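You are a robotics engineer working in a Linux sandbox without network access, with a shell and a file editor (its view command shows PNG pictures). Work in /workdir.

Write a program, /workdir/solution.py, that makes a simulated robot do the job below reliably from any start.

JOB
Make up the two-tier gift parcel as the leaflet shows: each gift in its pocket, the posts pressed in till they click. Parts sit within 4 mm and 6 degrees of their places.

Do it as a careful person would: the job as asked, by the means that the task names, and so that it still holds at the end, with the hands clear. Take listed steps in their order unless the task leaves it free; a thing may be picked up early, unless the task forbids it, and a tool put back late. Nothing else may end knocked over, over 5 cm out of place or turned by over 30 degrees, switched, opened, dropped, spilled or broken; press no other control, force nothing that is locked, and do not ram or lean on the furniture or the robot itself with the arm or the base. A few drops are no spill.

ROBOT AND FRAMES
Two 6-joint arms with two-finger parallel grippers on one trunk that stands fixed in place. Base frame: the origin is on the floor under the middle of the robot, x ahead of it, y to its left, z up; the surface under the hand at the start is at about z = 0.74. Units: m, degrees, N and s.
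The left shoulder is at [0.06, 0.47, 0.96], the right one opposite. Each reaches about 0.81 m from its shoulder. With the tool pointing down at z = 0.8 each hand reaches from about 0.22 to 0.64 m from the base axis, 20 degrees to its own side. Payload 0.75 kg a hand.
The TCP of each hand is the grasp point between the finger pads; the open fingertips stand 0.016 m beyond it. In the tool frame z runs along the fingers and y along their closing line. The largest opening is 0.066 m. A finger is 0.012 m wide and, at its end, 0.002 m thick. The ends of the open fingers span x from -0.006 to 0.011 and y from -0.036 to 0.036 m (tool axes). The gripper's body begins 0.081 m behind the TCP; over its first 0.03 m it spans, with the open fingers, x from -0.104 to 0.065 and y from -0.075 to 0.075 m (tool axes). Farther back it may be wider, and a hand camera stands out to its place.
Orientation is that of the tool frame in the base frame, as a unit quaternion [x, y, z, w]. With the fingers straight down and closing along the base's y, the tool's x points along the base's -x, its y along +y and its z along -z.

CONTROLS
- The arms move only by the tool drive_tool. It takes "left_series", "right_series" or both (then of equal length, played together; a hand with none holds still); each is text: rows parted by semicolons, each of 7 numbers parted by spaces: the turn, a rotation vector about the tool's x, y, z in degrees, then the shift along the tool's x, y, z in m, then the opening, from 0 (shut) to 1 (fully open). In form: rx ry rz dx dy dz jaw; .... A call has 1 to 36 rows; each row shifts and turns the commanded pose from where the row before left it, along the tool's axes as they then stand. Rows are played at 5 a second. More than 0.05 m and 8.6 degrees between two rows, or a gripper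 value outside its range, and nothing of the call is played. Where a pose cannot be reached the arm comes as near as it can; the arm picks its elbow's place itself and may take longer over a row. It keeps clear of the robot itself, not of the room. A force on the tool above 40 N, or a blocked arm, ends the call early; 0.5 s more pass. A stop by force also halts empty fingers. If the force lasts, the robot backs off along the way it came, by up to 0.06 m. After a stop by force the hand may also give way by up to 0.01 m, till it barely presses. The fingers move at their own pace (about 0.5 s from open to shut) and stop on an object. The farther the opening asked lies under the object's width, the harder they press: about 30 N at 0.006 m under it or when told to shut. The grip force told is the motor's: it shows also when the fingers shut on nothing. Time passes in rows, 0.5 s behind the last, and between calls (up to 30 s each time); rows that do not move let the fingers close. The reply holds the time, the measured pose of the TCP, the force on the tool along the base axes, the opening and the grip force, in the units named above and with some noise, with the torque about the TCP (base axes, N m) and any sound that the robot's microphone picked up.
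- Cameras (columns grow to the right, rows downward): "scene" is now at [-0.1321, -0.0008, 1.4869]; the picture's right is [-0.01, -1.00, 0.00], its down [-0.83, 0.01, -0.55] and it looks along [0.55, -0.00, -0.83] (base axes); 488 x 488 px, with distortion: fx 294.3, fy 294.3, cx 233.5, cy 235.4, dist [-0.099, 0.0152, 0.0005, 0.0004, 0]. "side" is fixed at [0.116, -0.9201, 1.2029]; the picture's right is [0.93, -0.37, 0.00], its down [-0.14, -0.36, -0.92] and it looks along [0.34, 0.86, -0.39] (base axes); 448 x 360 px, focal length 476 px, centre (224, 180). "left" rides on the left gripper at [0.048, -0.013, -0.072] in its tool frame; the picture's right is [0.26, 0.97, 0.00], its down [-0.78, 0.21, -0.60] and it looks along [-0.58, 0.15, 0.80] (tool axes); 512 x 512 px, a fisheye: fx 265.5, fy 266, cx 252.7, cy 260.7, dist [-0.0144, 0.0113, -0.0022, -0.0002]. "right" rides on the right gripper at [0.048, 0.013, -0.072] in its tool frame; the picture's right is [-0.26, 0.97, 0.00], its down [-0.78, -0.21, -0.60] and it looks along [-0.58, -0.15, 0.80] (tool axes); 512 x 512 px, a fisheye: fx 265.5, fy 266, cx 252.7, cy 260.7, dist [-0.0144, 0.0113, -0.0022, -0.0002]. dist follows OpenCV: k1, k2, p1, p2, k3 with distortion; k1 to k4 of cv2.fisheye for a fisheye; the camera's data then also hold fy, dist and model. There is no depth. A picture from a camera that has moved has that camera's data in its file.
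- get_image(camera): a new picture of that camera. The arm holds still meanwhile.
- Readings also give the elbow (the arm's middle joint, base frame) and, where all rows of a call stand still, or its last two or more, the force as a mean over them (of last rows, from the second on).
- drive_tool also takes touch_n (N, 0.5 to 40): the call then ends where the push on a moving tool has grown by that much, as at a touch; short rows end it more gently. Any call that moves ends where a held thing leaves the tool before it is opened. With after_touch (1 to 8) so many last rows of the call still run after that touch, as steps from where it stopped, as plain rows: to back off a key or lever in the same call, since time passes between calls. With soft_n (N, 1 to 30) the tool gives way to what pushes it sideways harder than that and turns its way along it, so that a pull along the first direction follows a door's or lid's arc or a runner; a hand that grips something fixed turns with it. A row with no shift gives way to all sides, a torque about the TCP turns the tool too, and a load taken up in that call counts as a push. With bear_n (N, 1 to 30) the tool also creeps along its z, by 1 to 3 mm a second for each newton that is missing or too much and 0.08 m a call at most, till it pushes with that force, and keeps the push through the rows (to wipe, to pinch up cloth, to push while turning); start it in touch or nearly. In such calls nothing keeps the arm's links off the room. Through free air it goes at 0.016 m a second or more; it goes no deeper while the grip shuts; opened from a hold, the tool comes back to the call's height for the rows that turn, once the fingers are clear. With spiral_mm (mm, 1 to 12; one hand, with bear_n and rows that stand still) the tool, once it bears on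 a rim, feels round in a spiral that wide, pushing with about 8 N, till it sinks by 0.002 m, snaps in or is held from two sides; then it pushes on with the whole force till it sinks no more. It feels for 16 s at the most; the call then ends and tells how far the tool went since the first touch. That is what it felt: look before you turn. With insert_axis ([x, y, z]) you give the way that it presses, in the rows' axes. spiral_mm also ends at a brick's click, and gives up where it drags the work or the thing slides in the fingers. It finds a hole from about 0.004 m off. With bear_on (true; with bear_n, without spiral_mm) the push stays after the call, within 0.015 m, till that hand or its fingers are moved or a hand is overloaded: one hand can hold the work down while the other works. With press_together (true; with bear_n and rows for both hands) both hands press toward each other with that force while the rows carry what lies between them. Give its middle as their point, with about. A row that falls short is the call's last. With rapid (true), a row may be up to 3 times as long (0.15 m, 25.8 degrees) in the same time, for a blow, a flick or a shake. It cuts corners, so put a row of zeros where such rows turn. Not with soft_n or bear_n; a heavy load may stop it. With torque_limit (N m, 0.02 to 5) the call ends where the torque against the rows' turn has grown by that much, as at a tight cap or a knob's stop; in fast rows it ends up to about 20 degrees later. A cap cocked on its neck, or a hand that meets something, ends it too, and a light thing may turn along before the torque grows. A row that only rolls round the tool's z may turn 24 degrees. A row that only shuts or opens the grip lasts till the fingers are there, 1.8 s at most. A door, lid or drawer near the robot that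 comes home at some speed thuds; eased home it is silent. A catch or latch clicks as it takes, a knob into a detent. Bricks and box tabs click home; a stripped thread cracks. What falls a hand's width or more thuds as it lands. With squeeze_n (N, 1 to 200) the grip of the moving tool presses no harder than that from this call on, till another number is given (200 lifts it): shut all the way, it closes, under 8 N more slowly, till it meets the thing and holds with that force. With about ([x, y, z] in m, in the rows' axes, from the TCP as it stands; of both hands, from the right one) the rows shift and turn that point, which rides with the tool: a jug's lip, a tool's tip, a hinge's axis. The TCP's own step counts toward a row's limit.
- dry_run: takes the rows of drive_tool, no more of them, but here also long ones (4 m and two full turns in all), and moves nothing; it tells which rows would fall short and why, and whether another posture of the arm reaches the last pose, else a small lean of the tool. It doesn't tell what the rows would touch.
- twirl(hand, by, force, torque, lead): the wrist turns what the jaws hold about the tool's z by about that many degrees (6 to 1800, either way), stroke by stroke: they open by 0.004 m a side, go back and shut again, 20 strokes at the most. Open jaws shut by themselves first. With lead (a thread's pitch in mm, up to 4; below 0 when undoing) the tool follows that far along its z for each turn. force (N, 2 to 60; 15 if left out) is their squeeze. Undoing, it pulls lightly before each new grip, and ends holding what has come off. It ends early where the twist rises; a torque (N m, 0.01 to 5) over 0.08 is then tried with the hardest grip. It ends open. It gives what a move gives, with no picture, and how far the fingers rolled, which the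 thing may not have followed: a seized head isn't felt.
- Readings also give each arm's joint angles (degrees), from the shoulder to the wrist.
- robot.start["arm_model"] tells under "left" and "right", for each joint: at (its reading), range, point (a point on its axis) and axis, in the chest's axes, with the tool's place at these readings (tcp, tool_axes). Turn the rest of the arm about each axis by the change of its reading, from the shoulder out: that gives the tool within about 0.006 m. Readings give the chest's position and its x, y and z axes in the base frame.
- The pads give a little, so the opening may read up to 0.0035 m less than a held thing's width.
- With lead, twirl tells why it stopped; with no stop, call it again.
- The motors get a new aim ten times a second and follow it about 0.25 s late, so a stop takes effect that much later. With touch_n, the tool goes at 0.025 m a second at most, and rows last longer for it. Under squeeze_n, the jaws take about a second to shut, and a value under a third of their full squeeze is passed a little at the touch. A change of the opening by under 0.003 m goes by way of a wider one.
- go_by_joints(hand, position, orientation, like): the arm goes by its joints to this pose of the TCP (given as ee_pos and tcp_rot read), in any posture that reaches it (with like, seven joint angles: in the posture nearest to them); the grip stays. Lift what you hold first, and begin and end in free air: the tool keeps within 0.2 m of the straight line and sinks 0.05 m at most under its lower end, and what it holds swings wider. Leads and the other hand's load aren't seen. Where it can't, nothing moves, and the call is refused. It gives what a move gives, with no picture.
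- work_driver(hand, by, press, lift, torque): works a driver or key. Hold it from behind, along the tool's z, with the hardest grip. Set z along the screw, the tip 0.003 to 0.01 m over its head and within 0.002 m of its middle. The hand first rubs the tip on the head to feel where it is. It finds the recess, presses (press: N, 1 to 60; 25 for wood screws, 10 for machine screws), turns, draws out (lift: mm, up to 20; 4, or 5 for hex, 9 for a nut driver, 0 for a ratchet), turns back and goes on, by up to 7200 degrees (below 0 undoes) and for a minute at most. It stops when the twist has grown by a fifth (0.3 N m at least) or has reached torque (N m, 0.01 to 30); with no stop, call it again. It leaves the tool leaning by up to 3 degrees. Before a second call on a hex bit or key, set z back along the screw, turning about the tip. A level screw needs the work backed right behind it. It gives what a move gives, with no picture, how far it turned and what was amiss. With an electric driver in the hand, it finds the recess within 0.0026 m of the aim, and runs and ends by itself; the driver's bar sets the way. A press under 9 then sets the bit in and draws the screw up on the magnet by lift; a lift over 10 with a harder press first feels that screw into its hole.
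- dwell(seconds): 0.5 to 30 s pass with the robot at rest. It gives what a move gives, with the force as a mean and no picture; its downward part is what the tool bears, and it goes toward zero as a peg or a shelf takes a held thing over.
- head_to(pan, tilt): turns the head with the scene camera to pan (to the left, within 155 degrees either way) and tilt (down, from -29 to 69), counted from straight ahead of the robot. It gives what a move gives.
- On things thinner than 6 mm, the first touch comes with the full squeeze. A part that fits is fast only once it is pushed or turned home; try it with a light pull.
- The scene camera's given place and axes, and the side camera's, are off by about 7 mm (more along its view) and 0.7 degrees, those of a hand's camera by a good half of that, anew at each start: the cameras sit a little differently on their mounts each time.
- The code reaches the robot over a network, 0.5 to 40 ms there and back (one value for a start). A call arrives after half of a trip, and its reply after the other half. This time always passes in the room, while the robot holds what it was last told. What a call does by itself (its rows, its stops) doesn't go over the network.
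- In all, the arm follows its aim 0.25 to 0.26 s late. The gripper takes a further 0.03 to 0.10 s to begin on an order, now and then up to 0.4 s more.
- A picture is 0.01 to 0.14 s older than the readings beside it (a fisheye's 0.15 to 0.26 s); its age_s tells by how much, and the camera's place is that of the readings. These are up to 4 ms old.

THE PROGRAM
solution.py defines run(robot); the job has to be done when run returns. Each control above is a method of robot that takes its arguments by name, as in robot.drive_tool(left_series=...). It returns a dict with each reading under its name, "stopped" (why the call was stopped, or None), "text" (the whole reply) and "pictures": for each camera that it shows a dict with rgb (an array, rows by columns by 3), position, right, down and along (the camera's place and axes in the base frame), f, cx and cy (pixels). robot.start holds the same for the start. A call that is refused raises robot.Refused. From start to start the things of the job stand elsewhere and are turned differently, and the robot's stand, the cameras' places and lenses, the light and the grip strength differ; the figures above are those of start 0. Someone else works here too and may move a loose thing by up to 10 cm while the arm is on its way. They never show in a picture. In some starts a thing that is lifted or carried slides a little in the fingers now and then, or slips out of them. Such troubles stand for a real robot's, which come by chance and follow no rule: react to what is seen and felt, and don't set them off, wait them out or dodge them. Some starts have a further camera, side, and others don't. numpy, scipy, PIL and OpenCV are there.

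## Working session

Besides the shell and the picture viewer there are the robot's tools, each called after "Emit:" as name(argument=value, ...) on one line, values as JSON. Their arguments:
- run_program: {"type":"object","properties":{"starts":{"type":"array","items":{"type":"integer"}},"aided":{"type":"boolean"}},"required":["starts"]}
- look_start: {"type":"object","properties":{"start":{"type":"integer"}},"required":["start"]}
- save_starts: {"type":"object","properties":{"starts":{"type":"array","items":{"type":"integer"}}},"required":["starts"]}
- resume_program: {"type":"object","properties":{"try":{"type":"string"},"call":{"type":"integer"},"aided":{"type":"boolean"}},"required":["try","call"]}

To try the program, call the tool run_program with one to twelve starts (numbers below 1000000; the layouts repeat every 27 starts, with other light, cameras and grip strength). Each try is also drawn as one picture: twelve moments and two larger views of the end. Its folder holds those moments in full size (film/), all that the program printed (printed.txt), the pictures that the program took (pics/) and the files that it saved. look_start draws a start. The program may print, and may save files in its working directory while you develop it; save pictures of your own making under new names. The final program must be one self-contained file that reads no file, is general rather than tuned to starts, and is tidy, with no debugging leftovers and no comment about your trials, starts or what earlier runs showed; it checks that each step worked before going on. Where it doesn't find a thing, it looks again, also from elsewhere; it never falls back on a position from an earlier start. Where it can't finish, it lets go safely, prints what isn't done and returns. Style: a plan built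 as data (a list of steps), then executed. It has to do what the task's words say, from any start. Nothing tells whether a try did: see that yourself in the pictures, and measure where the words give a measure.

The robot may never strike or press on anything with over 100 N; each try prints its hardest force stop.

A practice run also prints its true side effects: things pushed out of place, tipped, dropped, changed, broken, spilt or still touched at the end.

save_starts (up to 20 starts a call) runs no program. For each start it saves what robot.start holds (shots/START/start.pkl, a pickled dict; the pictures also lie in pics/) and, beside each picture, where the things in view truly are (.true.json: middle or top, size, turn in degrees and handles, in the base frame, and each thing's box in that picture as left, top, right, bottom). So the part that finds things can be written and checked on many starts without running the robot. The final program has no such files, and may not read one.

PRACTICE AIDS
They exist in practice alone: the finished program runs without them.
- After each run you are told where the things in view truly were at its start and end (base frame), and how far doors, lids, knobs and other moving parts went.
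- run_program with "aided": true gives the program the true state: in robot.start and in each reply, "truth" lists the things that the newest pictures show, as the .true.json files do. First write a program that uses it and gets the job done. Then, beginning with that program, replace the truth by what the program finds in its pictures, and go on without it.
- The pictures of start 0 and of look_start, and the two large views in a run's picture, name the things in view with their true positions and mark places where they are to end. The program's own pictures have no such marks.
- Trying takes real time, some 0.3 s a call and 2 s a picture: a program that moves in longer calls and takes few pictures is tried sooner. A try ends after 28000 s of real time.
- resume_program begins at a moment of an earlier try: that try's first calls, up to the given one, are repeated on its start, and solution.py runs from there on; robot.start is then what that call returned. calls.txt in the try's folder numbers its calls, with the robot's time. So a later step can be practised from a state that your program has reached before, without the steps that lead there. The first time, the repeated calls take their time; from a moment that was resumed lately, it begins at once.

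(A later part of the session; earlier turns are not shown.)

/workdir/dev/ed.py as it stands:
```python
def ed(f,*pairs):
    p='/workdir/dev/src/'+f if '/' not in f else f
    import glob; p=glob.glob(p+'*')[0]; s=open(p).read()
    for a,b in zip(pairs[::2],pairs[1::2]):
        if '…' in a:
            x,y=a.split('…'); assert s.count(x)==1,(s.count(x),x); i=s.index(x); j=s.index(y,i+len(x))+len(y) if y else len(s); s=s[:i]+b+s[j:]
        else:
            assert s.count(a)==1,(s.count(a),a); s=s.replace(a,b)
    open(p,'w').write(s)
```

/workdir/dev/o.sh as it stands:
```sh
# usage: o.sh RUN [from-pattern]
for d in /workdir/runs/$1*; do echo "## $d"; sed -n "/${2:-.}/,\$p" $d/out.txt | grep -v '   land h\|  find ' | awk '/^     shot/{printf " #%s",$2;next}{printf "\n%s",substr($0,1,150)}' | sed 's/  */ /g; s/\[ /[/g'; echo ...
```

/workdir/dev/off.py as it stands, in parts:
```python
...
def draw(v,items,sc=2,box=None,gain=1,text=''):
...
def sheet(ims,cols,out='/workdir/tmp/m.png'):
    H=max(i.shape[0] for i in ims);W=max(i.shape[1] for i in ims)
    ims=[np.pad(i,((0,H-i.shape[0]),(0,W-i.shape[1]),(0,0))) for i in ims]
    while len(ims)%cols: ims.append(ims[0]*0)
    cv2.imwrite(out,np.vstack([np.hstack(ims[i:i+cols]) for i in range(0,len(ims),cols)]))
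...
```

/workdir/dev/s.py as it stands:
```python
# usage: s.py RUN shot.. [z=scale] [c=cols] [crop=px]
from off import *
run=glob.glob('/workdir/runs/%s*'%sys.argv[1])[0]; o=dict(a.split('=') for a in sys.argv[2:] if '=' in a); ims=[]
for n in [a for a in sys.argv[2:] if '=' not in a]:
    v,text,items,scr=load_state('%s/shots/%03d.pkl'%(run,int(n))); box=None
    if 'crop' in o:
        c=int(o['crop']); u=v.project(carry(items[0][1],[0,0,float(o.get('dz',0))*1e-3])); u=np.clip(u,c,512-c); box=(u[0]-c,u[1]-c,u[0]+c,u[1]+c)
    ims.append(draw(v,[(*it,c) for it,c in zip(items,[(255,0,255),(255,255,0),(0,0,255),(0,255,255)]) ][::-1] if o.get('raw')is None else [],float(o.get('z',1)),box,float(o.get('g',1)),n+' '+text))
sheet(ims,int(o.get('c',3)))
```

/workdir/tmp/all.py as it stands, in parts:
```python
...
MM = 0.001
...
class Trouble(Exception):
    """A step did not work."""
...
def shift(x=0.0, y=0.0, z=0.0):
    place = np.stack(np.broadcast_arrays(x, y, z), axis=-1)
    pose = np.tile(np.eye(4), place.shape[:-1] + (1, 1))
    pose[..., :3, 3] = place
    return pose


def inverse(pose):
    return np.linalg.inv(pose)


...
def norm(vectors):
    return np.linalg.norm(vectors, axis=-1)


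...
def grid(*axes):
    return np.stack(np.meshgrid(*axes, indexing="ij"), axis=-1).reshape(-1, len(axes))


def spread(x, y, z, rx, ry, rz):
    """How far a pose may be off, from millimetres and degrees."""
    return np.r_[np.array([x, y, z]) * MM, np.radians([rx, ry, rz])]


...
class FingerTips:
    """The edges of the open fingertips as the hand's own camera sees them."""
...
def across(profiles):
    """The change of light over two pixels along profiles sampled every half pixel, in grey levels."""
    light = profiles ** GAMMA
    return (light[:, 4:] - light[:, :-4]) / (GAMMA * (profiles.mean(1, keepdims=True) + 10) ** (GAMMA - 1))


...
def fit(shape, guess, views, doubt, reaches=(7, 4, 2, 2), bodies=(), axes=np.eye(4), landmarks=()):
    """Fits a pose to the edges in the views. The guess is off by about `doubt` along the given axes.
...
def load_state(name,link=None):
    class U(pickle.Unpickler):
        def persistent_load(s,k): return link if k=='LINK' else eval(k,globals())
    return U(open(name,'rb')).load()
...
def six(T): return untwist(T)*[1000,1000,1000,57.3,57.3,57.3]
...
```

View /workdir/tmp/m.png

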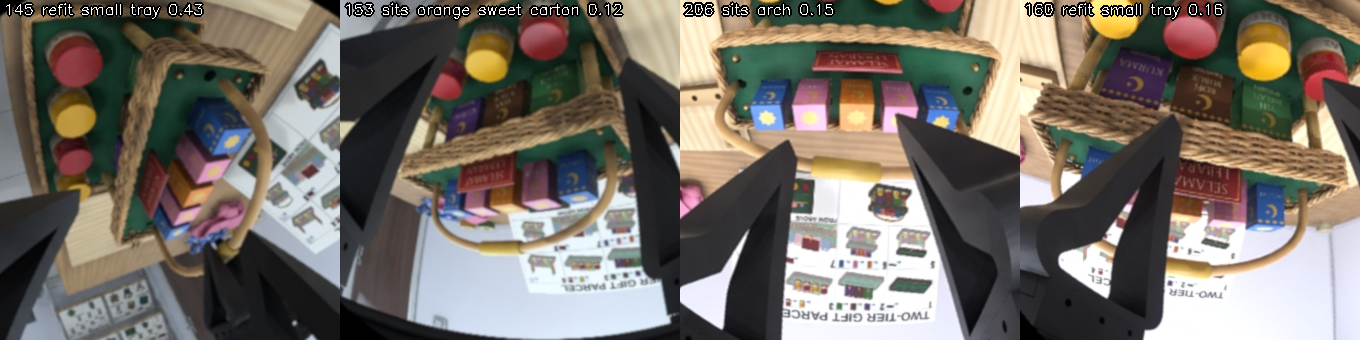

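```bash
cd /workdir/dev; grep -h calibrated ../runs/042*/out.txt ../runs/039*/out.txt| cut -c1-150; cat off.py | head -40; cat h.py; cat src/e_vision.py
```

```text
  calibrated 18 rms 0.93 [ 0.2 -0.1 -0.1 -0.1  2.2  0.2] [ 0.  -0.1 -0.2  0.5  0.8 -1.6]
  calibrated 18 rms 0.87 [ 0.3 -0.6 -0.1 -1.  -0.8  0.2] [-0.3 -0.1  0.2  1.  -1.3  4.6]
  calibrated 18 rms 0.89 [ 0.7  0.4 -0.5 -2.5  1.1 -2.2] [-0.1  0.1 -0.5 -0.6  1.1  0.2]
  calibrated 18 rms 1.66 [ 0.1  0.3  0.4  1.1 -0.1  0.8] [-0.9  0.1  0.2  5.1 -0.6  4. ]
  calibrated 18 rms 0.64 [ 0.1  0.4 -0.2 -0.9 -0.8  4.1] [ 0.  -0.2 -0.7 -0.4 -0.1  1.6]
  calibrated 18 rms 0.68 [-0.3  0.1  0.3 -0.1 -1.5  0.4] [ 0.3  0.3  0.1 -1.7  0.8 -0.9]
  calibrated 18 rms 0.96 [-0.8  0.2  0.5  1.6 -0.4 -0.3] [ 0.9 -0.2  0.4 -3.7  1.3  2.6]
  calibrated 18 rms 0.98 [-0.6 -0.1  0.1  2.1 -0.   4.9] [ 0.2 -0.5 -0.2 -0.4  0.9 -0.2]
  calibrated 18 rms 1.02 [-0.5  0.1 -0.2  4.4  2.2  0.3] [-0.6  0.6  0.1  4.5 -0.5 -0.1]
  calibrated 18 rms 1.00 [ 1.7  0.7 -0.7 -6.9  2.1 -0.8] [ 0.4 -0.1 -0.2 -3.4  0.9 -1.5]
  calibrated 18 rms 0.78 [ 0.2 -0.3 -0.2 -2.5 -1.5  3.7] [ 0.1 -0.3  0.2 -2.  -0.2  1.3]
  calibrated 18 rms 0.98 [-0.8 -0.3 -0.2  4.2 -0.4 -2. ] [ 0.1 -0.4 -0.1  1.9 -2.4 -0.5]
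  calibrated 18 rms 1.07 [-0.3  0.2  0.2  0.6 -0.3  1.4] [-0.4  0.3  0.1  1.7  2.2 -2. ]
  calibrated 18 rms 0.90 [-0.8  0.1 -0.8  0.  -1.2  0.1] [-0.2 -0.3 -0.1 -0.6  3.  -0.7]
  calibrated 18 rms 0.89 [-1.2  0.  -0.2  4.1 -0.8  6.2] [ 0.7  0.8  0.  -1.7 -1.  -2.5]
  calibrated 18 rms 1.02 [-0.1  0.6 -0.2 -0.5 -3.3 -0.2] [-0.3  0.5 -0.7  0.4 -0.5 -3.4]
  calibrated 18 rms 1.02 [-0.8  0.2 -0.1  3.8  1.1  2.8] [-0.3  0.4 -0.2  3.   0.8 -1.1]
  calibrated 18 rms 0.89 [ 0.6 -0.  -0.2 -2.3  0.2  1.7] [-0.1 -0.1  0.   0.4 -0.6  0.5]
  calibrated 18 rms 0.91 [-0.1 -0.   0.2  0.1  0.1 -3.4] [-0.2 -0.3 -0.5  0.9  2.2  0.3]
  calibrated 18 rms 0.96 [-0.4  0.4  0.5  1.6 -1.   0.8] [-0.5 -0.2  0.2  1.5  1.7 -4.3]
import sys,pickle,time,glob,os
os.environ['OMP_NUM_THREADS']=os.environ['OPENBLAS_NUM_THREADS']='1'
_src=''.join(open(f).read() for f in sorted(glob.glob('/workdir/dev/src/*.py')))+open('/workdir/dev/h.py').read()
open('/workdir/tmp/all.py','w').write(_src); exec(compile(_src,'/workdir/tmp/all.py','exec'))
np.set_printoptions(precision=2,suppress=True,linewidth=220)
def mkview(d):
    v=View.__new__(View); v.__dict__.update(d); v.maps={}; return v
def load(run):
    L=pickle.load(open(f'/workdir/runs/{run}/log.pkl','rb'))
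    c=lambda x:[c(y) for y in x] if isinstance(x,list) else mkview(x) if isinstance(x,dict) and 'isview' in x else x
    L={k:c(v) for k,v in L.items()}
    for s in SHOULDERS:
        b=colour_balance(L[s])
        for v in L[s]+L['s'+s]: v.balance=b
    return L
def draw(v,items,sc=2,box=None,gain=1,text=''):
    im=cv2.resize(np.clip(v.rgb[...,::-1]*float(gain),0,255).astype(np.uint8),None,fx=sc,fy=sc,interpolation=cv2.INTER_CUBIC)
    for it in items:
        sh,T=it[:2]; col=it[2] if len(it)>2 else (255,0,255)
        P=sh if isinstance(sh,np.ndarray) else sh.outline(carry(inverse(T),v.eye))[0]
        for u in v.project(carry(T,P)):
            cv2.circle(im,tuple(int(x) for x in np.round(((u+.5)*sc-.5)*16)),14 if sc>1.2 else 8,col,-1,cv2.LINE_AA,4)
    if box is not None: im=im[int(box[1]*sc):int(box[3]*sc),int(box[0]*sc):int(box[2]*sc)].copy()
    cv2.putText(im,text,(3,14),0,.5,(0,0,0),3); cv2.putText(im,text,(3,14),0,.5,(255,255,255),1)
    return im
def sheet(ims,cols,out='/workdir/tmp/m.png'):
    H=max(i.shape[0] for i in ims);W=max(i.shape[1] for i in ims)
    ims=[np.pad(i,((0,H-i.shape[0]),(0,W-i.shape[1]),(0,0))) for i in ims]
    while len(ims)%cols: ims.append(ims[0]*0)
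    cv2.imwrite(out,np.vstack([np.hstack(ims[i:i+cols]) for i in range(0,len(ims),cols)]))
def tpose(t): return shift(*t['centre'])@turn('z',t['yaw'])

import pickle,sys,time,os
def _names():
    N={id(v):k for k,v in globals().items() if isinstance(v,(type,Solid)) and getattr(v,'__module__',None)==__name__ or k in('UPRIGHT','ON_FACE','ON_SIDE')}
    N.update({id(s):'SEATS[%d]'%i for i,s in enumerate(globals().get('SEATS',[]))}); return N
def save_state(obj,name):
    N=_names()
    class P(pickle.Pickler):
        dispatch_table={View:_rv}
        def persistent_id(s,o): return 'LINK' if isinstance(o,Link) else N.get(id(o))
    P(open(name,'wb')).dump(obj)
def load_state(name,link=None):
    class U(pickle.Unpickler):
        def persistent_load(s,k): return link if k=='LINK' else eval(k,globals())
    return U(open(name,'rb')).load()
def quiet():
    sys.stdout=open('out.txt','w',buffering=1); np.set_printoptions(precision=1,suppress=True,linewidth=200)
def six(T): return untwist(T)*[1000,1000,1000,57.3,57.3,57.3]
def off(A,B): return np.r_[(A[:3,3]-B[:3,3])*1e3,six(A@inverse(B))[3:]].round(1)
def trace(*a): print(*a)
def shot(*a): pass
import copyreg
def _rv(s): return copyreg.__newobj__,(View,),{k:({} if k=="maps" else v) for k,v in s.__dict__.items() if k!="open"}
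def keep(*a): pass
def checkpoint(*a): pass
def trace_move(m,tag):
    T=[m.part.pose@m.grasp.pose,m.way[-1]@m.grasp.pose]
    trace(' %s %s %s cost %.1f w%.0f'%(tag.upper(),m.part.kind.name,m.arm.side,m.cost,m.grasp.width*1e3),*['(%.0f %.0f l%.0f y%.0f) tilt %.0f'%(*(P[:2,3]*1e3),lean(P),heading(P[:3,0]),180-lean(t)) for P,t in zip((m.part.pose,m.way[-1]),T)],[b.kind.name for b in m.blockers] or '')

# ---------------------------------------------------------------- pictures

GAMMA = 2.2
ERRING_ALIKE = 12       # so many neighbouring edge points share their error
VIEW_DOUBT = spread(2.5, 2.5, 1.5, 0.4, 0.4, 0.5)


def across(profiles):
    """The change of light over two pixels along profiles sampled every half pixel, in grey levels."""
    light = profiles ** GAMMA
    return (light[:, 4:] - light[:, :-4]) / (GAMMA * (profiles.mean(1, keepdims=True) + 10) ** (GAMMA - 1))


def greenness(rgb):
    red, green, blue = np.moveaxis(rgb, -1, 0)
    return np.clip(((green - red) / (green + 10) - 0.1) / 0.12, 0, 1) * (green > blue)


def sample(image, pixels):
    flat = pixels.reshape(-1, 2).astype(np.float32)
    padded = np.pad(flat, ((0, 1024 - len(flat) % 1024), (0, 0))).reshape(-1, 1024, 2)
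    values = cv2.remap(image, padded, None, cv2.INTER_LINEAR).reshape(-1, *image.shape[2:])
    return values[:len(flat)].reshape(pixels.shape[:-1] + image.shape[2:]).astype(np.float32)


class View:
    """A picture and the place of its camera."""

    def __init__(self, picture, arm=None):
        light = cv2.GaussianBlur(picture["rgb"].astype(np.float32) ** GAMMA, (0, 0), 0.6)
        self.rgb = np.round(light ** (1 / GAMMA)).astype(np.uint8)
        self.focal = np.array([picture["f"], picture.get("fy", picture["f"])])
        self.centre = np.array([picture["cx"], picture["cy"]])
        self.bend = picture.get("dist", np.zeros(4))
        self.fisheye = picture.get("model") == "fisheye"
        self.pose, self.tool, self.balance = camera_pose(picture), None, 1.0
        if arm:
            self.joints, self.width = arm.told_joints(self.pose @ inverse(arm.told_mount)), arm.width
            self.attach(arm)
        self.maps = {}

    def open(self):
        """1 for the pixels that show the room and not the camera's own hand."""
        mask = np.uint8(self.frames(np.dstack(np.indices(self.rgb.shape[:2])[::-1])))
        for solid, pose in self.own_hand()[1:]:
            for index in range(len(solid.pieces)):
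                pixels = self.project(carry(pose, solid.points[solid.piece == index]))
                cv2.fillConvexPoly(mask, cv2.convexHull(np.int32(pixels)), 0)
        return cv2.erode(mask, np.ones((7, 7)))

    def painted(self, paint, printed=False):
        """From 0 to 255, how much each pixel looks like the paint, or like print on it."""
        if (paint, printed) not in self.maps:
            like = np.uint8(likeness(self.rgb, paint, self.balance) * 255)
            brush = cv2.getStructuringElement(cv2.MORPH_ELLIPSE, (19, 19))
            self.maps[paint, printed] = cv2.morphologyEx(cv2.morphologyEx(like, cv2.MORPH_OPEN, np.ones((3, 3))), cv2.MORPH_CLOSE, brush) if printed else like
        return self.maps[paint, printed]

    def attach(self, arm):
        """Places the camera by the arm's calibration."""
        self.tool = arm.forward(self.joints)
        self.pose, self.balance = self.tool @ arm.mount, arm.balance

    def moved(self, change):
        view = copy.copy(self)
        view.tool, view.pose = change @ self.tool, change @ self.pose
        return view

    @property
    def eye(self):
        return self.pose[:3, 3]

    def project(self, points):
        local = (points - self.eye) @ self.pose[:3, :3]
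        aside = np.hypot(local[..., 0], local[..., 1]) + 1e-12
        angle = np.arctan2(aside, local[..., 2])
        radius = np.minimum(angle, 1.6) if self.fisheye else np.tan(np.minimum(angle, 1.0))
        terms = self.bend[3::-1] if self.fisheye else self.bend[1::-1]
        radius = radius * np.polyval([*terms, 1.0], radius ** 2)
        return local[..., :2] * (radius / aside)[..., None] * self.focal + self.centre

    def frames(self, pixels):
        inside = ((pixels > 3) & (pixels < np.array(self.rgb.shape[1::-1]) - 4)).all(-1)
        return inside & (norm((pixels - self.centre) / self.focal) < 1.04) if self.fisheye else inside

    def own_hand(self):
        """The pieces of the hand that carries the camera, with their poses."""
        return [] if self.tool is None else [(RAIL, self.tool), *fingers_at(self.tool, self.width)]

    def sees(self, points, bodies):
        seen = self.frames(self.project(points))
        seen[seen] = ~hidden(self.eye, points[seen], bodies)
        return seen


@dataclass
class Fit:
    pose: np.ndarray
    information: np.ndarray     # about a twist at the pose's origin, along the axes that the fit was given
    matched: int                # edge points that lie where the pose puts them
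    expected: int               # edge points in sight
    views: list                 # as placed by the landmarks

    @property
    def quality(self):
        return self.matched / (self.expected + 10)


def find_edges(view, shape, pose, reach, bodies):
    """Seeks the shape's outline near where the pose puts it: model points, pixels, normals and weights."""
    points, tangents, outward, kinds = shape.outline(carry(inverse(pose), view.eye))
    seen = view.sees(carry(pose, points), bodies)
    points, tangents, outward, kinds = points[seen], tangents[seen], outward[seen], kinds[seen]
    pixels, along, out = view.project(carry(pose, np.array([points, points + 1e-4 * tangents, points + 1e-4 * outward])))
    normals = unit((along - pixels)[:, ::-1] * [-1, 1])
    normals *= np.sign(((out - pixels) * normals).sum(1))[:, None]
    steps = np.arange(-reach - 3, reach + 3.1, 0.5)
    strength, trust = shape.contrast(view, sample(view.rgb, pixels[:, None] + normals[:, None] * steps[:, None]), kinds)
    before, middle, after, steps = strength[:, 3:-5], strength[:, 4:-4], strength[:, 5:-3], steps[6:-6]
    merit = (middle >= before) * (middle >= after) * (middle > 6) * np.sqrt(abs(middle)) * trust[:, 4:-4]
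    best = np.arange(len(points)), (merit * np.exp(-0.3 * (steps / reach) ** 2)).argmax(1)
    curve = np.minimum(before[best] - 2 * middle[best] + after[best], -1e-6)
    away = steps[best[1]] + 0.25 * (before[best] - after[best]) / curve
    weights = np.clip(merit[best] / 4, 0, 1)
    return points, pixels + normals * np.where(weights > 0, away, 0)[:, None], normals, weights


def linearise(view, shape, pose, frame, reach, bodies):
    """For each edge point in sight: its weight, its miss in pixels, and how a twist in the frame moves it."""
    others = [body for body in bodies if body[0] is not shape or norm((body[1] - pose)[:3, 3]) > 0.025]
    points, found, normals, weights = find_edges(view, shape, pose, reach, others)
    places = carry(pose, points)
    moved = (view.project(places + np.r_[np.zeros((1, 3)), frame[:3, :3].T * 1e-5][:, None]) * normals).sum(-1)
    slope = (moved[1:] - moved[0]).T / 1e-5
    return weights, (found * normals).sum(1) - moved[0], np.c_[slope, np.cross((places - frame[:3, 3]) @ frame[:3, :3], slope)]


def fit(shape, guess, views, doubt, reaches=(7, 4, 2, 2), bodies=(), axes=np.eye(4), landmarks=()):
    """Fits a pose to the edges in the views. The guess is off by about `doubt` along the given axes.

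    Further unknowns are by how many pixels light and blur swell the outline and, where there are
    landmarks (shapes at known poses), how far each view is off.
    """
    frame = axes.copy()
    frame[:3, 3] = guess[:3, 3]
    firmness = ERRING_ALIKE / np.r_[doubt, shape.SWELL, np.tile(VIEW_DOUBT, len(views) if landmarks else 0)] ** 2
    change, pose, drifts = np.zeros(len(firmness)), guess, [np.eye(4)] * len(views)
    for reach in reaches:
        rows = []
        for (index, view), (each, place) in itertools.product(enumerate(views), [(shape, pose), *landmarks]):
            weights, misses, slope = linearise(view, each, drifts[index] @ place, frame, reach, [*bodies, *view.own_hand()])
            slopes = np.zeros((len(slope), len(change)))
            slopes[:, :7] = np.c_[slope, np.ones(len(slope))] * (place is pose)
            if landmarks:
                slopes[:, 7 + 6 * index:13 + 6 * index] = slope
            rows.append((weights, misses, slopes))
        (weights, misses, slopes), step = map(np.concatenate, zip(*rows)), np.zeros(len(change))
        for scale in reach / np.array([1.5, 2, 3, 4, 4, 4]):
            left = misses - slopes @ step
            weighted = slopes.T * weights / (0.25 + 0.25 * (left / scale) ** 2)
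            information = weighted @ slopes
            step = np.linalg.solve(information + np.diag(firmness), weighted @ misses - change * firmness)
        change = change + step
        pose = frame @ twist(change[:6]) @ inverse(frame) @ guess
        drifts = [frame @ twist(drift) @ inverse(frame) for drift in change[7:].reshape(-1, 6)] or drifts
    own = slopes[:, 6] > 0
    fit.note = (int(((weights > 0.25) & (abs(left) < 1.2) & ~own).sum()), int((~own).sum()), *(change[7:].reshape(-1,6)[:,:3]*1e3).round(1))  #D
    return Fit(pose, information[:6, :6], int(((weights > 0.25) & (abs(left) < 1.2) & own).sum()), int(own.sum()),
               [view.moved(inverse(drift)) for view, drift in zip(views, drifts)] if landmarks else views)
```

```bash
cd /workdir/dev; grep -n "class FingerTips" -A32 src/*.py | cut -d- -f3- ; cat > m1.py <<'EOF'
from off import *
ims=[]
for d in sorted(glob.glob('/workdir/runs/042*')+glob.glob('/workdir/runs/039*')):
    f=sorted(glob.glob(d+'/survey_*.pkl'),key=lambda s:int(s.split('_')[-1][:-4]))[0]; V=load_state(f)[:18]
    p=load_state(sorted(glob.glob(d+'/cp/*.pkl'),key=lambda s:int(s.split('/')[-1][:-4]))[1])
    for arm,views in zip(p.arms[::-1],(V[:10],V[10:])):
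        steady=copy.copy(views[0]); steady.rgb=np.mean([v.rgb for v in views],axis=0).astype(np.float32); steady.pose,steady.tool=arm.told_mount,None
        tips=FingerTips(np.mean([v.width for v in views]))
        fits=[fit(tips,shift(*s),[steady],spread(8,8,12,.5,.5,.5),(14,9,5,3,2)) for s in grid((-6,0,6),(-6,0,6),(-8,0,8))*MM]
        b=max(fits,key=lambda f:f.matched); o=[f.matched for f in fits if norm((f.pose-b.pose)[:3,3])>.0015]
        print(d[-8:],arm.side,six(b.pose).round(1),b.matched,b.expected,'agree',27-len(o),'other',max(o,default=0))
        if '126' in d: ims.append(draw(steady,[(tips,b.pose)],1.3))
sheet(ims,2)
EOF
python3 m1.py
```

```text
src/c_shapes.py:110:class FingerTips:
    """The edges of the open fingertips as the hand's own camera sees them."""

    EDGES = (((8.0, 3.1, 15.6), (15.1, 18.9, -20), (0, 1, 0.5), 14),
             ((8.0, 0, 15.6), (-1.5, 0, 15.6), (0, 0, 1), 6),
             ((-1.5, 0, 15.6), (-14.7, 3.7, -20), (-1, -1, 0), 14))
    SWELL = 0.001

    def __init__(self, width):
        self.width = width

    def outline(self, eye):
        rows = [np.array([(point + [0, self.width / 2 / MM, 0]) * MM, unit(np.subtract(b, a)), out]) * [1, side, 1]
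                for side in (-1, 1) for a, b, out, count in self.EDGES
                for point in np.linspace(a, b, count + 4)[2:-2]]
        return *np.swapaxes(rows, 0, 1), np.zeros(len(rows), int)

    def contrast(self, view, profiles, kinds):
        finger_level = np.percentile(view.rgb[300:400, 60:450].mean(-1), 25)
        return across(profiles).mean(-1), np.clip(profiles[:, 4:].mean(-1) / finger_level - 1.3, 0, 1)

start109 right [-5.  -2.2  7.  -0.1  0.  -0.1] 68 68 agree 16 other 32
start109 left [ 0.5  0.8 -1.6  0.   0.1  0. ] 68 68 agree 12 other 54
start110 right [-5.   3.7  0.5  0.2  0.1 -0.2] 68 68 agree 11 other 33
start110 left [ 0.7  2.1 -2.8  0.1  0.  -0.2] 68 68 agree 16 other 50
start111 right [ 6.8  0.  -4.1  0.   0.   0.1] 68 68 agree 13 other 51
start111 left [-4.3 -4.1  3.2  0.   0.2 -0.1] 68 68 agree 12 other 39
start112 right [-0.4  4.5  3.6 -0.1  0.   0.1] 68 68 agree 17 other 33
start112 left [ 1.4  0.5 -6.4  0.1  0.   0. ] 68 68 agree 14 other 51
start113 right [-5.4  0.1  7.2  0.3  0.  -0.5] 68 68 agree 13 other 48
start113 left [ 1.5  0.9 -1.9  0.1  0.  -0.2] 68 68 agree 13 other 47
start114 right [-1.8  0.7  3.6 -0.1  0.   0.1] 68 68 agree 14 other 47
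start114 left [-1.1  2.4 -1.5 -0.1  0.   0.1] 68 68 agree 15 other 50
start116 right [-2.4 -5.5  1.6  0.1 -0.  -0.1] 68 68 agree 14 other 53
start116 left [-0.2 -5.2  6.8  0.3 -0.  -0.3] 68 68 agree 11 other 52
start117 right [ 1.7  1.1 -6.  -0.2  0.1  0.2] 68 68 agree 11 other 51
start117 left [ 1.8 -0.3  1.8  0.2 -0.1 -0.1] 68 68 agree 16 other 49
start123 right [-5.  -5.7 -1.1 -0.1 -0.1  0.1] 68 68 agree 11 other 24
start123 left [-0.8 -3.  -0.1  0.1 -0.1 -0.1] 68 68 agree 14 other 52
start124 right [ 2.6 -1.3 -0.  -0.3  0.   0.4] 68 68 agree 15 other 55
start124 left [-2.2 -2.   2.8 -0.   0.1  0.1] 68 68 agree 13 other 48
start125 right [ 0.1  3.9  6.2 -0.1  0.1  0.2] 68 68 agree 18 other 44
start125 left [-1.2 -1.   4.6 -0.   0.1  0.2] 68 68 agree 14 other 55
start126 right [-6.  -4.6  7.8 -0.2  0.1  0.4] 68 68 agree 13 other 48
start126 left [-5.9 -5.9 -8.   0.  -0.  -0. ] 0 68 agree 1 other 0
start127 right [ 3.7 -1.6 -3.9  0.1  0.   0. ] 68 68 agree 15 other 49
start127 left [-4.  -4.   1.4 -0.   0.1  0.1] 68 68 agree 12 other 51
start128 right [-5.8  2.1  4.2 -0.1  0.   0.2] 68 68 agree 14 other 48
start128 left [ 2.   1.  -1.1  0.1  0.  -0.1] 68 68 agree 13 other 53
start129 right [-2.6  1.6 -0.8  0.2  0.1 -0.3] 68 68 agree 15 other 41
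start129 left [-2.1 -3.3  0.3  0.1 -0.  -0.2] 68 68 agree 13 other 45
start130 right [-3.4 -2.6  3.2 -0.   0.1  0.1] 68 68 agree 16 other 34
start130 left [ 4.6  1.8 -3.2 -0.1  0.1  0.3] 67 68 agree 13 other 51
start131 right [-0.1 -5.3 -2.1  0.  -0.   0.1] 68 68 agree 13 other 50
start131 left [ 0.1 -0.1 -0.1 -0.   0.1  0.1] 68 68 agree 15 other 48
start132 right [ 1.9 -2.5  2.2  0.1 -0.  -0.2] 68 68 agree 17 other 50
start132 left [ 2.2 -1.1 -0.9  0.   0.1 -0.1] 68 68 agree 16 other 51
start133 right [ 1.9 -1.9 -1.   0.   0.1  0. ] 68 68 agree 20 other 48
start133 left [-1.6  3.1  0.6  0.1  0.  -0.2] 68 68 agree 13 other 50
start134 right [ 2.1 -4.2 -1.8 -0.  -0.  -0.1] 68 68 agree 13 other 49
start134 left [ 2.4 -2.6  1.1 -0.   0.1 -0. ] 67 68 agree 16 other 53
```

View /workdir/tmp/m.png

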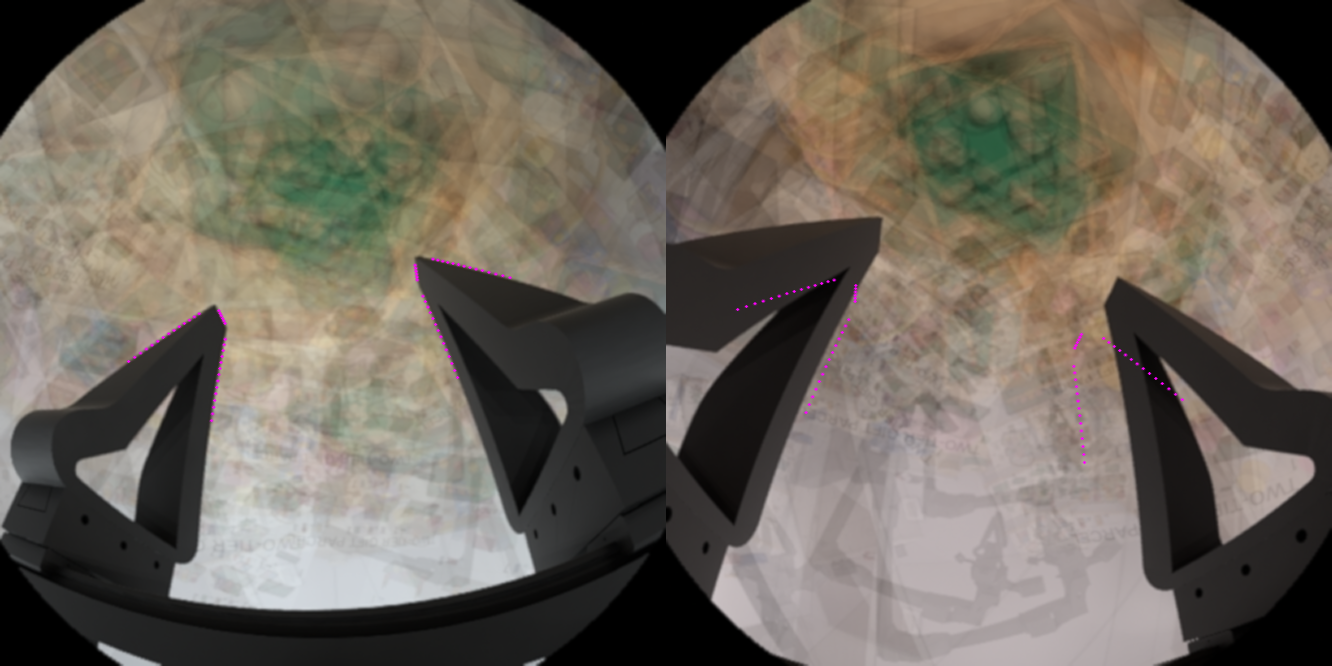

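```bash
cd /workdir/dev; cat > e1.py <<'EOF'
from ed import ed
ed('c_', '''        finger_level = np.percentile(view.rgb[300:400, 60:450].mean(-1), 25)
        return across(profiles).mean(-1), np.clip(profiles[:, 4:].mean(-1) / finger_level - 1.3, 0, 1)
''','''        backdrop = np.median(view.rgb[100:400, 100:400].mean(-1))
        return across(profiles).mean(-1), np.clip(3 * profiles[:, 4:].mean(-1) / backdrop - 1.2, 0.05, 1)
''')
ed('g_','''    arm.mount = inverse(max(fits, key=lambda found: found.matched).pose) @ arm.told_mount
''','''    found = max(fits, key=lambda each: each.matched)
    if found.matched < 0.85 * found.expected:
        raise Trouble(f"the {arm.side} camera does not show its fingertips clearly")
    arm.mount = inverse(found.pose) @ arm.told_mount
''','grid((-6, 0, 6), (-6, 0, 6), (-8, 0, 8))','grid((-9, -3, 3, 9), (-9, -3, 3, 9), (-8, 0, 8))')
EOF
python3 e1.py; sed -i 's/grid((-6,0,6),(-6,0,6),(-8,0,8))/grid((-9,-3,3,9),(-9,-3,3,9),(-8,0,8))/; s/27-len/48-len/' m1.py; python3 m1.py | awk '{printf "%s%s %s/%s/%s; ", substr($1,6), substr($2,1,1), $(NF-5), $(NF-2), $NF} /start126/{print}'
```

```text
109r 68/18/48; 109l 68/14/52; 110r 68/15/52; 110l 68/14/51; 111r 68/19/51; 111l 68/14/55; 112r 68/19/48; 112l 68/13/51; 113r 68/16/50; 113l 68/15/47; 114r 68/20/36; 114l 68/11/55; 116r 68/18/53; 116l 68/15/48; 117r 68/9/52; 117l 68/14/48; 123r 68/15/35; 123l 68/16/53; 124r 68/15/55; 124l 68/18/51; 125r 68/16/49; 125l 68/16/55; 126r 68/14/48; start126 right [-6.1 -4.6  7.8 -0.2  0.1  0.4] 68 68 agree 14 other 48
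126l 68/8/42; start126 left [10.5 -1.1 -3.2  0.   0.1  0.2] 68 68 agree 8 other 42
127r 68/14/48; 127l 68/14/51; 128r 68/21/34; 128l 68/13/48; 129r 68/18/50; 129l 68/15/50; 130r 68/20/35; 130l 68/12/52; 131r 68/19/32; 131l 68/17/48; 132r 68/11/54; 132l 68/15/49; 133r 68/20/48; 133l 68/13/58; 134r 68/14/54; 134l 68/13/53; 
```

```bash
cd /workdir/dev; sh o.sh 042_start134 | sed -n '3,50p' | cut -c1-140; python3 s.py 042_start134 6 7 19 23 24 25 z=1.3 c=6 crop=90
```

```text
== CP 0 find the parts t 0.0 cpu 2 23:35:37
 calibrated 18 rms 0.98 [-0.8 -0.3 -0.2 4.2 -0.4 -2. ] [0.1 -0.4 -0.1 1.9 -2.4 -0.5]
 refit large tray 6 0.84 [-0.1 -0.1 -0.1 -0. 0.1 -0.1] #1 #2
 refit small tray 6 0.72 [0.1 -0.1 -0.5 0. -0. -0. ] #3 #4
== CP 70 set the large tray within reach t 153.7 cpu 67 23:43:47
 SITE large tray right cost 8.2 w8 (487 -78 l0 y-95) tilt 0 (343 -60 l0 y-90) tilt 0 ['coffee carton', 'pink sweet carton']
 ASIDE coffee carton left cost 3.3 w34 (320 -57 l0 y141) tilt 6 (326 246 l0 y150) tilt 6 
 refit coffee carton 1 0.50 [0.1 -0.2 0.6 -0.1 -0. -0. ] #5
 at grasp [-1.4 -0.4 2.9 -0.1 0.2 0.1] [0. -0.4 -0.1 -0.2 0.4 0.1] F 1.9
 closed 32.1 of 34.0 [-0.9 -0.7 2.4 -0.2 0.3 0.2]
 in hand 1 0.47 [-1.4 0.1 1.3 -0.3 0.4 0.2] w 32.1 #6
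 set down, short -2.3
 refit coffee carton 1 0.51 [4.7 -4.9 -3. -9.3 -8.5 -2.3] looseloose #7
 SITE large tray right cost 7.0 w8 (487 -78 l0 y-95) tilt 0 (343 -60 l0 y-90) tilt 0 ['pink sweet carton']
 ASIDE pink sweet carton left cost 3.3 w28 (289 93 l1 y46) tilt 1 (510 128 l0 y45) tilt 0 
 refit pink sweet carton 1 0.75 [-0.2 0.2 0.1 -0.5 0.6 0.1] #8
 at grasp [0.8 0.9 0.7 0.2 -0.3 0.3] [0. -0.1 0.2 0.2 -0.1 -0.3] F 2.2
 closed 26.6 of 28.0 [0.5 1.3 0.2 0. -0.2 0.2]
 in hand 1 0.74 [-0.5 -0.2 1.2 0.1 -0.3 0. ] w 26.6 #9
 set down, short -1.7
 refit pink sweet carton 1 0.64 [-0.6 0.1 0.8 -0.3 0.1 -1.7] #10
 SITE large tray right cost 5.8 w8 (487 -78 l0 y-95) tilt 0 (343 -60 l0 y-90) tilt 0 
 refit large tray 1 0.87 [0.6 0.4 0.4 0. -0.2 0.1] #11
 at grasp [0.8 -0.3 0.8 0. 0.1 -0.4] [-0.2 0.1 -0.8 -0. 0.9 0.1] F 2.2
 closed 7.3 of 7.7 [1.1 -0.2 0.6 0.1 0.1 -0.6]
 lifted [2.1 -0.6 1.3 0. -0.1 -0.1] [0.1 -4.2 -0.6 -0. 0. 0.1]
 carried [2.5 0.3 3.1 0.3 -0.2 -0. ] [0.3 -3.4 0. -0.3 -0.4 0.5]
 in hand 1 0.78 [0.2 -0.1 -0.2 0.3 -0.3 -0.2] w 7.3 #12
 refit large tray 1 0.87 [-0.1 -0.1 -0.1 -0.1 -0.1 0.1] #13
== CP 132 make room round it t 293.1 cpu 91 23:47:04
== CP 132 put the cartons in the back row t 293.1 cpu 92 23:47:06
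== CP 132 date carton t 293.1 cpu 92 23:47:06
 FILL date carton left cost 4.4 w34 (655 189 l0 y-10) tilt 30 (378 -126 l0 y-90) tilt 30 
 refit date carton 1 0.86 [0.2 -0.5 0.2 0.2 -0.3 -0.5] #14
 at grasp [0.3 0.1 1.4 -0.2 -0. 0.1] [-0. -0.2 0.2 0.1 -0.2 0. ] F 2.8
 closed 32.2 of 34.0 [1.3 -0.3 0.8 -0. -0.6 0. ]
 in hand 1 0.68 [0.2 -0.6 2.6 -0. 0.3 -0. ] w 32.2 #15
 refit large tray 1 0.68 [-0.1 0.5 -0.2 0. 0.1 -0. ] #16
 LANDED date carton short 1.0 [0.3 -0.1 1. 0.3 0.3 0. ]
 sits date carton 1 0.85 [-0.3 -0.7 -0.4 -0.1 -0.1 0. ] #17
== CP 167 coffee carton t 339.7 cpu 93 23:47:54
 FILL coffee carton left cost 3.4 w34 (330 242 l13 y148) tilt 4 (378 -60 l0 y-90) tilt 12 
 refit coffee carton 1 0.52 [0. -0.1 0. 0.2 0.2 0.2] unsettled #18
 at grasp [2.4 -1.2 2.1 -0. -0.2 0.7] [-0. 0.2 -0.4 0.2 0.5 -0.6] F 1.9
 closed 32.9 of 34.0 [3.4 -1.8 2.3 -0.1 -0.5 0.7]
 in hand 1 0.29 [-1. -0.1 -0.3 -0.1 0.4 0. ] w 32.8 #19
 refit large tray 1 0.72 [0.1 -0. 0. 0. 0. 0.1] #20
 refit large tray 3 0.79 [0.5 -1.3 0.3 -0. -0. -0.1] #21 #22
```

View /workdir/tmp/m.png

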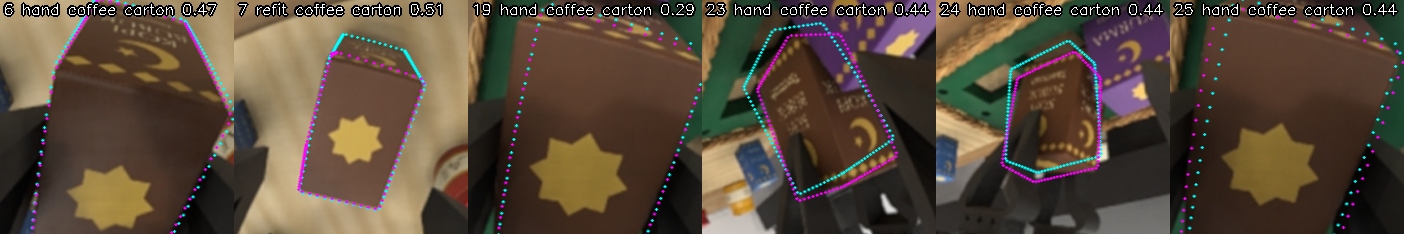

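```bash
cd /workdir/dev; sh o.sh 042_start134 | sed -n '51,175p' | grep -v "peck\|refit large" | grep -n "in hand\|LANDED\|FILL\|Could\|at grasp\|closed\|honey" | cut -c1-150; grep -n "" ../runs/042_start134/out.txt | sed -n '/FILL coffee/,/LANDED/p' | grep "land h\|peck" | head -24 | cut -c1-100
```

```text
1: in hand 3 0.44 [-0.4 0.2 -6.1 -7.2 1. -2.1] w 32.8 loose 415 564 [0.6 0.2 -0.1] [0.2 0.3 -0.2] [-0.5 -0.7 0.5] #23 #24 #25
2: LANDED coffee carton short 17.7 [0.5 -0.9 17.6 1.9 1.4 0.4]
3: in hand 1 0.00 [-0. 0.5 0.1 0.2 -0.1 0.1] w 32.3 #26
4: in hand 3 0.55 [2. -0.2 0.8 -0.2 -0.8 0.1] w 32.3 426 647 [0.6 -0.6 -0.3] [0.3 0.1 -0.2] [0.2 -0.5 0.1] #30 #31 #32
5: LANDED coffee carton short 17.1 [0.3 -1.4 17.1 -0.4 -0.2 -0.4]
6: in hand 1 0.34 [1.2 -0.3 0.4 -0.1 -0.6 0. ] w 32.3 #33
7: in hand 3 0.45 [0.2 -0.7 -0. 0.6 -0.5 0.9] w 32.3 315 513 [0.7 -0.2 0. ] [0.2 0.1 -0.3] [0.2 -0.8 -0.9] #37 #38 #39
8: LANDED coffee carton short 16.9 [-0.4 -1.3 16.9 -0.2 -0.1 -0.5]
9: in hand 1 0.30 [-0.3 -0. 0. -0. 0.2 -0. ] w 32.3 #40
10: in hand 3 0.40 [0.2 0. -0.9 -0.1 -0.8 0.1] w 32.3 341 530 [0.5 -0.3 0. ] [0.1 0.3 -0.1] [-0.1 -0.1 0.1] #44 #45 #46
11: LANDED coffee carton short 17.5 [-0.2 -2.1 17.5 -0.3 -0.2 -0.4]
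12: in hand 1 0.38 [0.1 -0.2 0. -0.1 -0. 0. ] w 32.5 #47
13: in hand 3 0.41 [0.1 0.2 -0.4 -0.1 -1.1 0.3] w 32.5 344 532 [0.2 -0.3 0. ] [0.3 0.3 0. ] [-0.1 -0.2 -0. ] #51 #52 #53
14: LANDED coffee carton short 17.5 [-0.5 0.1 17.5 0.7 0.1 0.3]
15:Could not put the cartons in the back row: the coffee carton does not go in.
16: in hand 1 0.26 [0.9 0.6 -0.6 0.2 -0.2 0.2] w 32.5 #54
36: refit honey jar 3 0.52 [-0.1 0.2 1. 1.4 0.9 0. ] #84 #85
37: refit honey jar 2 0.61 [0.1 -0.3 -0.2 0.3 0. 0. ] unsettled #86 #87
42: FILL coffee carton left cost 3.6 w34 (335 228 l1 y147) tilt 18 (380 -65 l0 y-90) tilt 18 
44: at grasp [1.6 -1.7 0.1 0.1 0.1 0.7] [0.2 0.2 -0.3 -0.2 0.4 -0.5] F 1.7
45: closed 32.5 of 34.0 [2.9 -2.3 -0.3 -0.2 -0.1 1.2]
46: in hand 1 0.25 [-0.5 -0.2 -1. -0.1 0.2 0. ] w 32.5 #89
47: LANDED coffee carton short 2.9 [-1.2 0.8 2.9 0.5 0.5 -0.4]
50: FILL tea carton left cost 13.7 w56 (655 320 l90 y110) tilt 18 (598 484 l90 y0) tilt 18 
52: at grasp [1.7 -0.7 2.7 -0. -0.2 -0. ] [0. 0.1 -0.8 0.1 0.4 0. ] F 2.3
53: closed 53.9 of 56.0 [3.5 -1.1 3.5 -0. -0.8 -0.1]
54: in hand 1 0.67 [-0.1 -0.5 -0.1 0.1 -0.9 0.1] w 53.9 #93
57: FILL tea carton left cost 9.0 w56 (597 483 l90 y-0) tilt 42 (540 500 l0 y-150) tilt 48 
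59: at grasp [1. -0.5 0.6 -0.2 -0.4 0.2] [-0.1 -0. 0.2 0.2 0.1 -0.1] F 3.1
60: closed 54.1 of 56.0 [2.1 -0.8 0.5 -0. -0.4 -0.1]
61: in hand 1 0.82 [1.4 -0.4 1. -0.2 -0.4 -0.3] w 54.1 #96
64: FILL tea carton left cost 3.2 w34 (539 500 l0 y-150) tilt 0 (380 2 l0 y90) tilt 0 
66: at grasp [0.5 0.1 0. -0.1 -0.2 0.1] [-0. 0.1 0.1 -0. -0.2 -0.1] F 2.3
67: closed 32.2 of 34.0 [0.5 0.2 -0.6 -0.1 -0.3 0.3]
68: in hand 1 0.80 [0.5 -0.4 0.4 -0. -0. -0. ] w 32.2 #99
69: LANDED tea carton short -0.4 [-0.1 -0.3 -0.4 0.2 0.2 0.1]
72:== CP 536 honey jar t 880.3 cpu 138 23:58:17
73: FILL honey jar left cost 4.2 w44 (291 362 l12 y-5) tilt 18 (296 -151 l0 y-150) tilt 30 
74: refit honey jar 1 0.64 [0.1 0.2 0.2 -0. 0.2 -0.1] unsettled #102
75: at grasp [-1.5 2.5 0.1 0.3 0.4 0.2] [0.1 0. 0.1 -0. 0.2 0.2] F 2.2
76: closed 42.0 of 44.0 [-0.7 2.6 0.3 0.3 0.1 0.2]
77: in hand 1 0.44 [-0.8 -0.7 0.3 -0.1 0.2 -0.1] w 42.0 #103
78: in hand 3 0.61 [-0. 0.1 -1. 0.3 -1.1 0.2] w 42.0 175 286 [-0. -0.6 0.4] [0. -0. -0.2] [-0.1 -0.6 0.3] #107 #108 #109
79: LANDED honey jar short 13.0 [-0.1 -0.7 13. 0.3 0.6 1.1]
80: in hand 1 0.42 [0. -0.3 0.8 -0.1 -0.2 -0. ] w 42.0 #110
142:   land h19.3 [-6.8  3.6] [-0.6  7.5  1. ] F [-1.5, 4.9, 0.2] [-0.4 -0.9]
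143:   land h17.6 [-4.1  2.7] [-0.5  6.2  0.5] F [-7.6, 11.9, 2.6] [-0.2 -1.2]
144:   land h17.1 [ 0.1 -0.5] [-1.   4.9  0.1] F [1.4, 0.0, 2.3] [-0.2 -0.9]
145:   land h16.7 [ 0.4 -0.3] [-0.7  4.4  0. ] F [-2.5, 4.7, 1.7] [-0.  -1.1]
146:   land h13.9 [1.1 0.5] [-0.4  3.8  0.1] F [-2.7, 6.3, 1.5] [-0.  -1.3]
147:   land h10.3 [-0.3  0.2] [ 0.1  3.3 -0.3] F [1.1, 1.2, 2.0] [-0.2 -1.1]
148:   land h9.9 [ 0.2 -0.2] [ 0.1  3.1 -0.3] F [2.4, 0.1, 2.9] [-0.1 -1.1]
149:   land h5.6 [-1.2 -1. ] [ 0.2  3.1 -0.2] F [-6.4, 9.5, 0.7] [-0.5 -0.8]
150:   land h4.4 [-0.4 -1.3] [ 0.4  2.7 -0. ] F [-7.6, 12.8, 1.9] [-0.6 -0.4]
151:   land h4.0 [-0.1 -1.5] [ 0.7  2.1 -0.1] F [2.8, -5.1, 5.9] [-0.5 -0.3]
152:  peck h4.0 [ 0.6 -2.6] -0.1
153:   land h2.7 [-2.9 -3.7] [ 0.4  2.1 -0.5] F [6.2, -10.9, 7.8] [-0.5 -0.9]
154:  peck h2.7 [-1.8 -3.9] -0.3
155:   land h7.5 [-1.2 -2.3] [ 0.7  2.4 -0.1] F [-6.9, 10.5, -0.2] [-0.6 -0.1]
156:   land h4.1 [-0.8 -1.8] [ 0.8  2.2 -0.1] F [2.2, -3.1, 0.3] [-0.6 -0.2]
157:   land h2.7 [1.6 0.1] [ 1.   1.8 -0. ] F [-5.0, 7.3, -0.5] [-0.4 -0.6]
158:   land h2.6 [1.4 0.8] [1.3 2.  0.2] F [-6.8, 10.1, -0.1] [-0.6 -0.1]
159:   land h2.5 [1.5 0.9] [1.3 1.9 0.2] F [-4.8, 9.0, 1.4] [-0.6 -0.1]
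160:   land h2.4 [1.5 0.8] [1.4 1.8 0.2] F [0.3, 1.6, 3.1] [-0.7 -0. ]
161:   land h2.5 [1.  0.4] [1.4 1.8 0.2] F [-5.9, 10.2, 0.7] [-0.6 -0.1]
162:   land h2.4 [-0.7  0. ] [1.5 1.8 0.1] F [-5.0, 7.8, 0.8] [-0.5 -0.2]
163:   land h2.3 [-0.7 -0.1] [ 1.6  1.8 -0.1] F [-3.3, 6.5, 2.7] [-0.6 -0.2]
164:   land h2.4 [-0.6 -0.9] [ 1.5  1.7 -0. ] F [-7.3, 11.4, 3.7] [-0.4 -0.1]
165:   land h1.9 [-0.6 -2.2] [ 1.5  1.2 -0.1] F [-5.5, 9.3, 4.4] [-0.4  0.1]
```

```bash
cd /workdir/dev; python3 s.py 042_start134 37 38 39 107 108 109 z=1.2 c=3 crop=170 dz=-20; grep -n "" ../runs/042_start134/out.txt | sed -n '/FILL honey/,/LANDED/p' | grep "land h\|peck" | head -26 | cut -c1-100
```

```text
571:   land h14.2 [-0.6 -1.3] [0.7 0.4 0.2] F [-1.9, 5.5, -0.4] [-1.  -0.1]
572:   land h11.7 [-1.1 -0.5] [0.8 0.4 0.2] F [1.1, -4.3, 1.3] [-0.8 -0.4]
573:   land h9.8 [-1.3  0.4] [0.8 0.5 0.1] F [1.3, -4.3, 1.3] [-0.6 -0.9]
574:   land h8.4 [-0.   1.4] [1.  0.4 0.5] F [-3.9, 11.8, 0.7] [-0.5 -0.8]
575:   land h7.2 [0.  1.6] [0.9 0.5 0.4] F [-2.5, 9.8, 1.3] [-0.3 -1.1]
576:   land h6.5 [0.8 0.2] [0.7 0.4 0.4] F [-2.2, 3.9, 1.0] [-0.5 -0.5]
577:   land h5.7 [ 0.7 -1. ] [0.3 0.4 0.4] F [0.6, -2.4, 1.3] [-0.3 -0.8]
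578:   land h1.2 [ 1.1 -0.2] [0.6 0.4 0.5] F [-3.3, 12.6, -0.4] [-0.6 -0.6]
579:   land h1.2 [ 1.3 -0.3] [0.7 0.3 0.5] F [-0.2, -0.3, 0.2] [-0.8 -0.2]
580:   land h0.9 [ 1.4 -0.2] [0.6 0.4 0.6] F [1.3, -2.8, 0.7] [-0.8 -0.3]
581:   land h0.4 [ 0.3 -0.2] [0.5 0.6 0.7] F [-0.7, 4.8, 0.4] [-0.8 -0.3]
582:   land h0.3 [ 0.4 -0.1] [0.6 0.6 0.8] F [-0.4, 0.0, 1.1] [-0.7 -0.2]
583:   land h-1.0 [-0.5  0.3] [0.9 0.5 0.9] F [-1.2, 5.6, 0.3] [-0.7 -0. ]
584:   land h-1.2 [-0.4  0.4] [0.9 0.5 0.9] F [-0.3, 0.9, 0.9] [-0.5 -0.1]
585:   land h-3.8 [-1.2  1.2] [1.1 0.6 1. ] F [-2.3, 6.5, 2.4] [-0.4 -0.3]
586:   land h-4.6 [-0.8  0.5] [1.1 0.5 0.9] F [-2.4, 12.3, 4.5] [-0.4 -0.1]
587:  peck h-4.6 [-0.8  0.5] 0.9
588:   land h-4.6 [-1.   0.3] [1.2 0.5 0.7] F [2.3, -4.4, 5.0] [-0.7 -0. ]
589:  peck h-4.6 [-0.3  0.8] 0.9
590:   land h-4.1 [0.4 0.4] [1.1 0.4 1. ] F [2.8, -5.8, 6.1] [-0.7  0.1]
591:  peck h-4.1 [-0.4  0.4] 1.0
592:   land h-4.4 [-1.2  0.8] [0.8 0.7 1.3] F [-2.9, 8.2, 4.5] [-0.5 -0.4]
593:  peck h-4.4 [-0.5  0.4] 1.1
594:   land h-2.7 [-0.3  0.1] [0.8 0.6 0.6] F [1.0, -1.4, 1.4] [-0.4 -0.7]
595:   land h-4.0 [-0.4  0.8] [0.9 0.6 0.6] F [-1.4, 7.9, 1.4] [-0.2 -1. ]
596:   land h-4.0 [-0.3  0.9] [1.  0.4 0.6] F [-1.9, 4.8, 4.0] [ 0.1 -1. ]
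```

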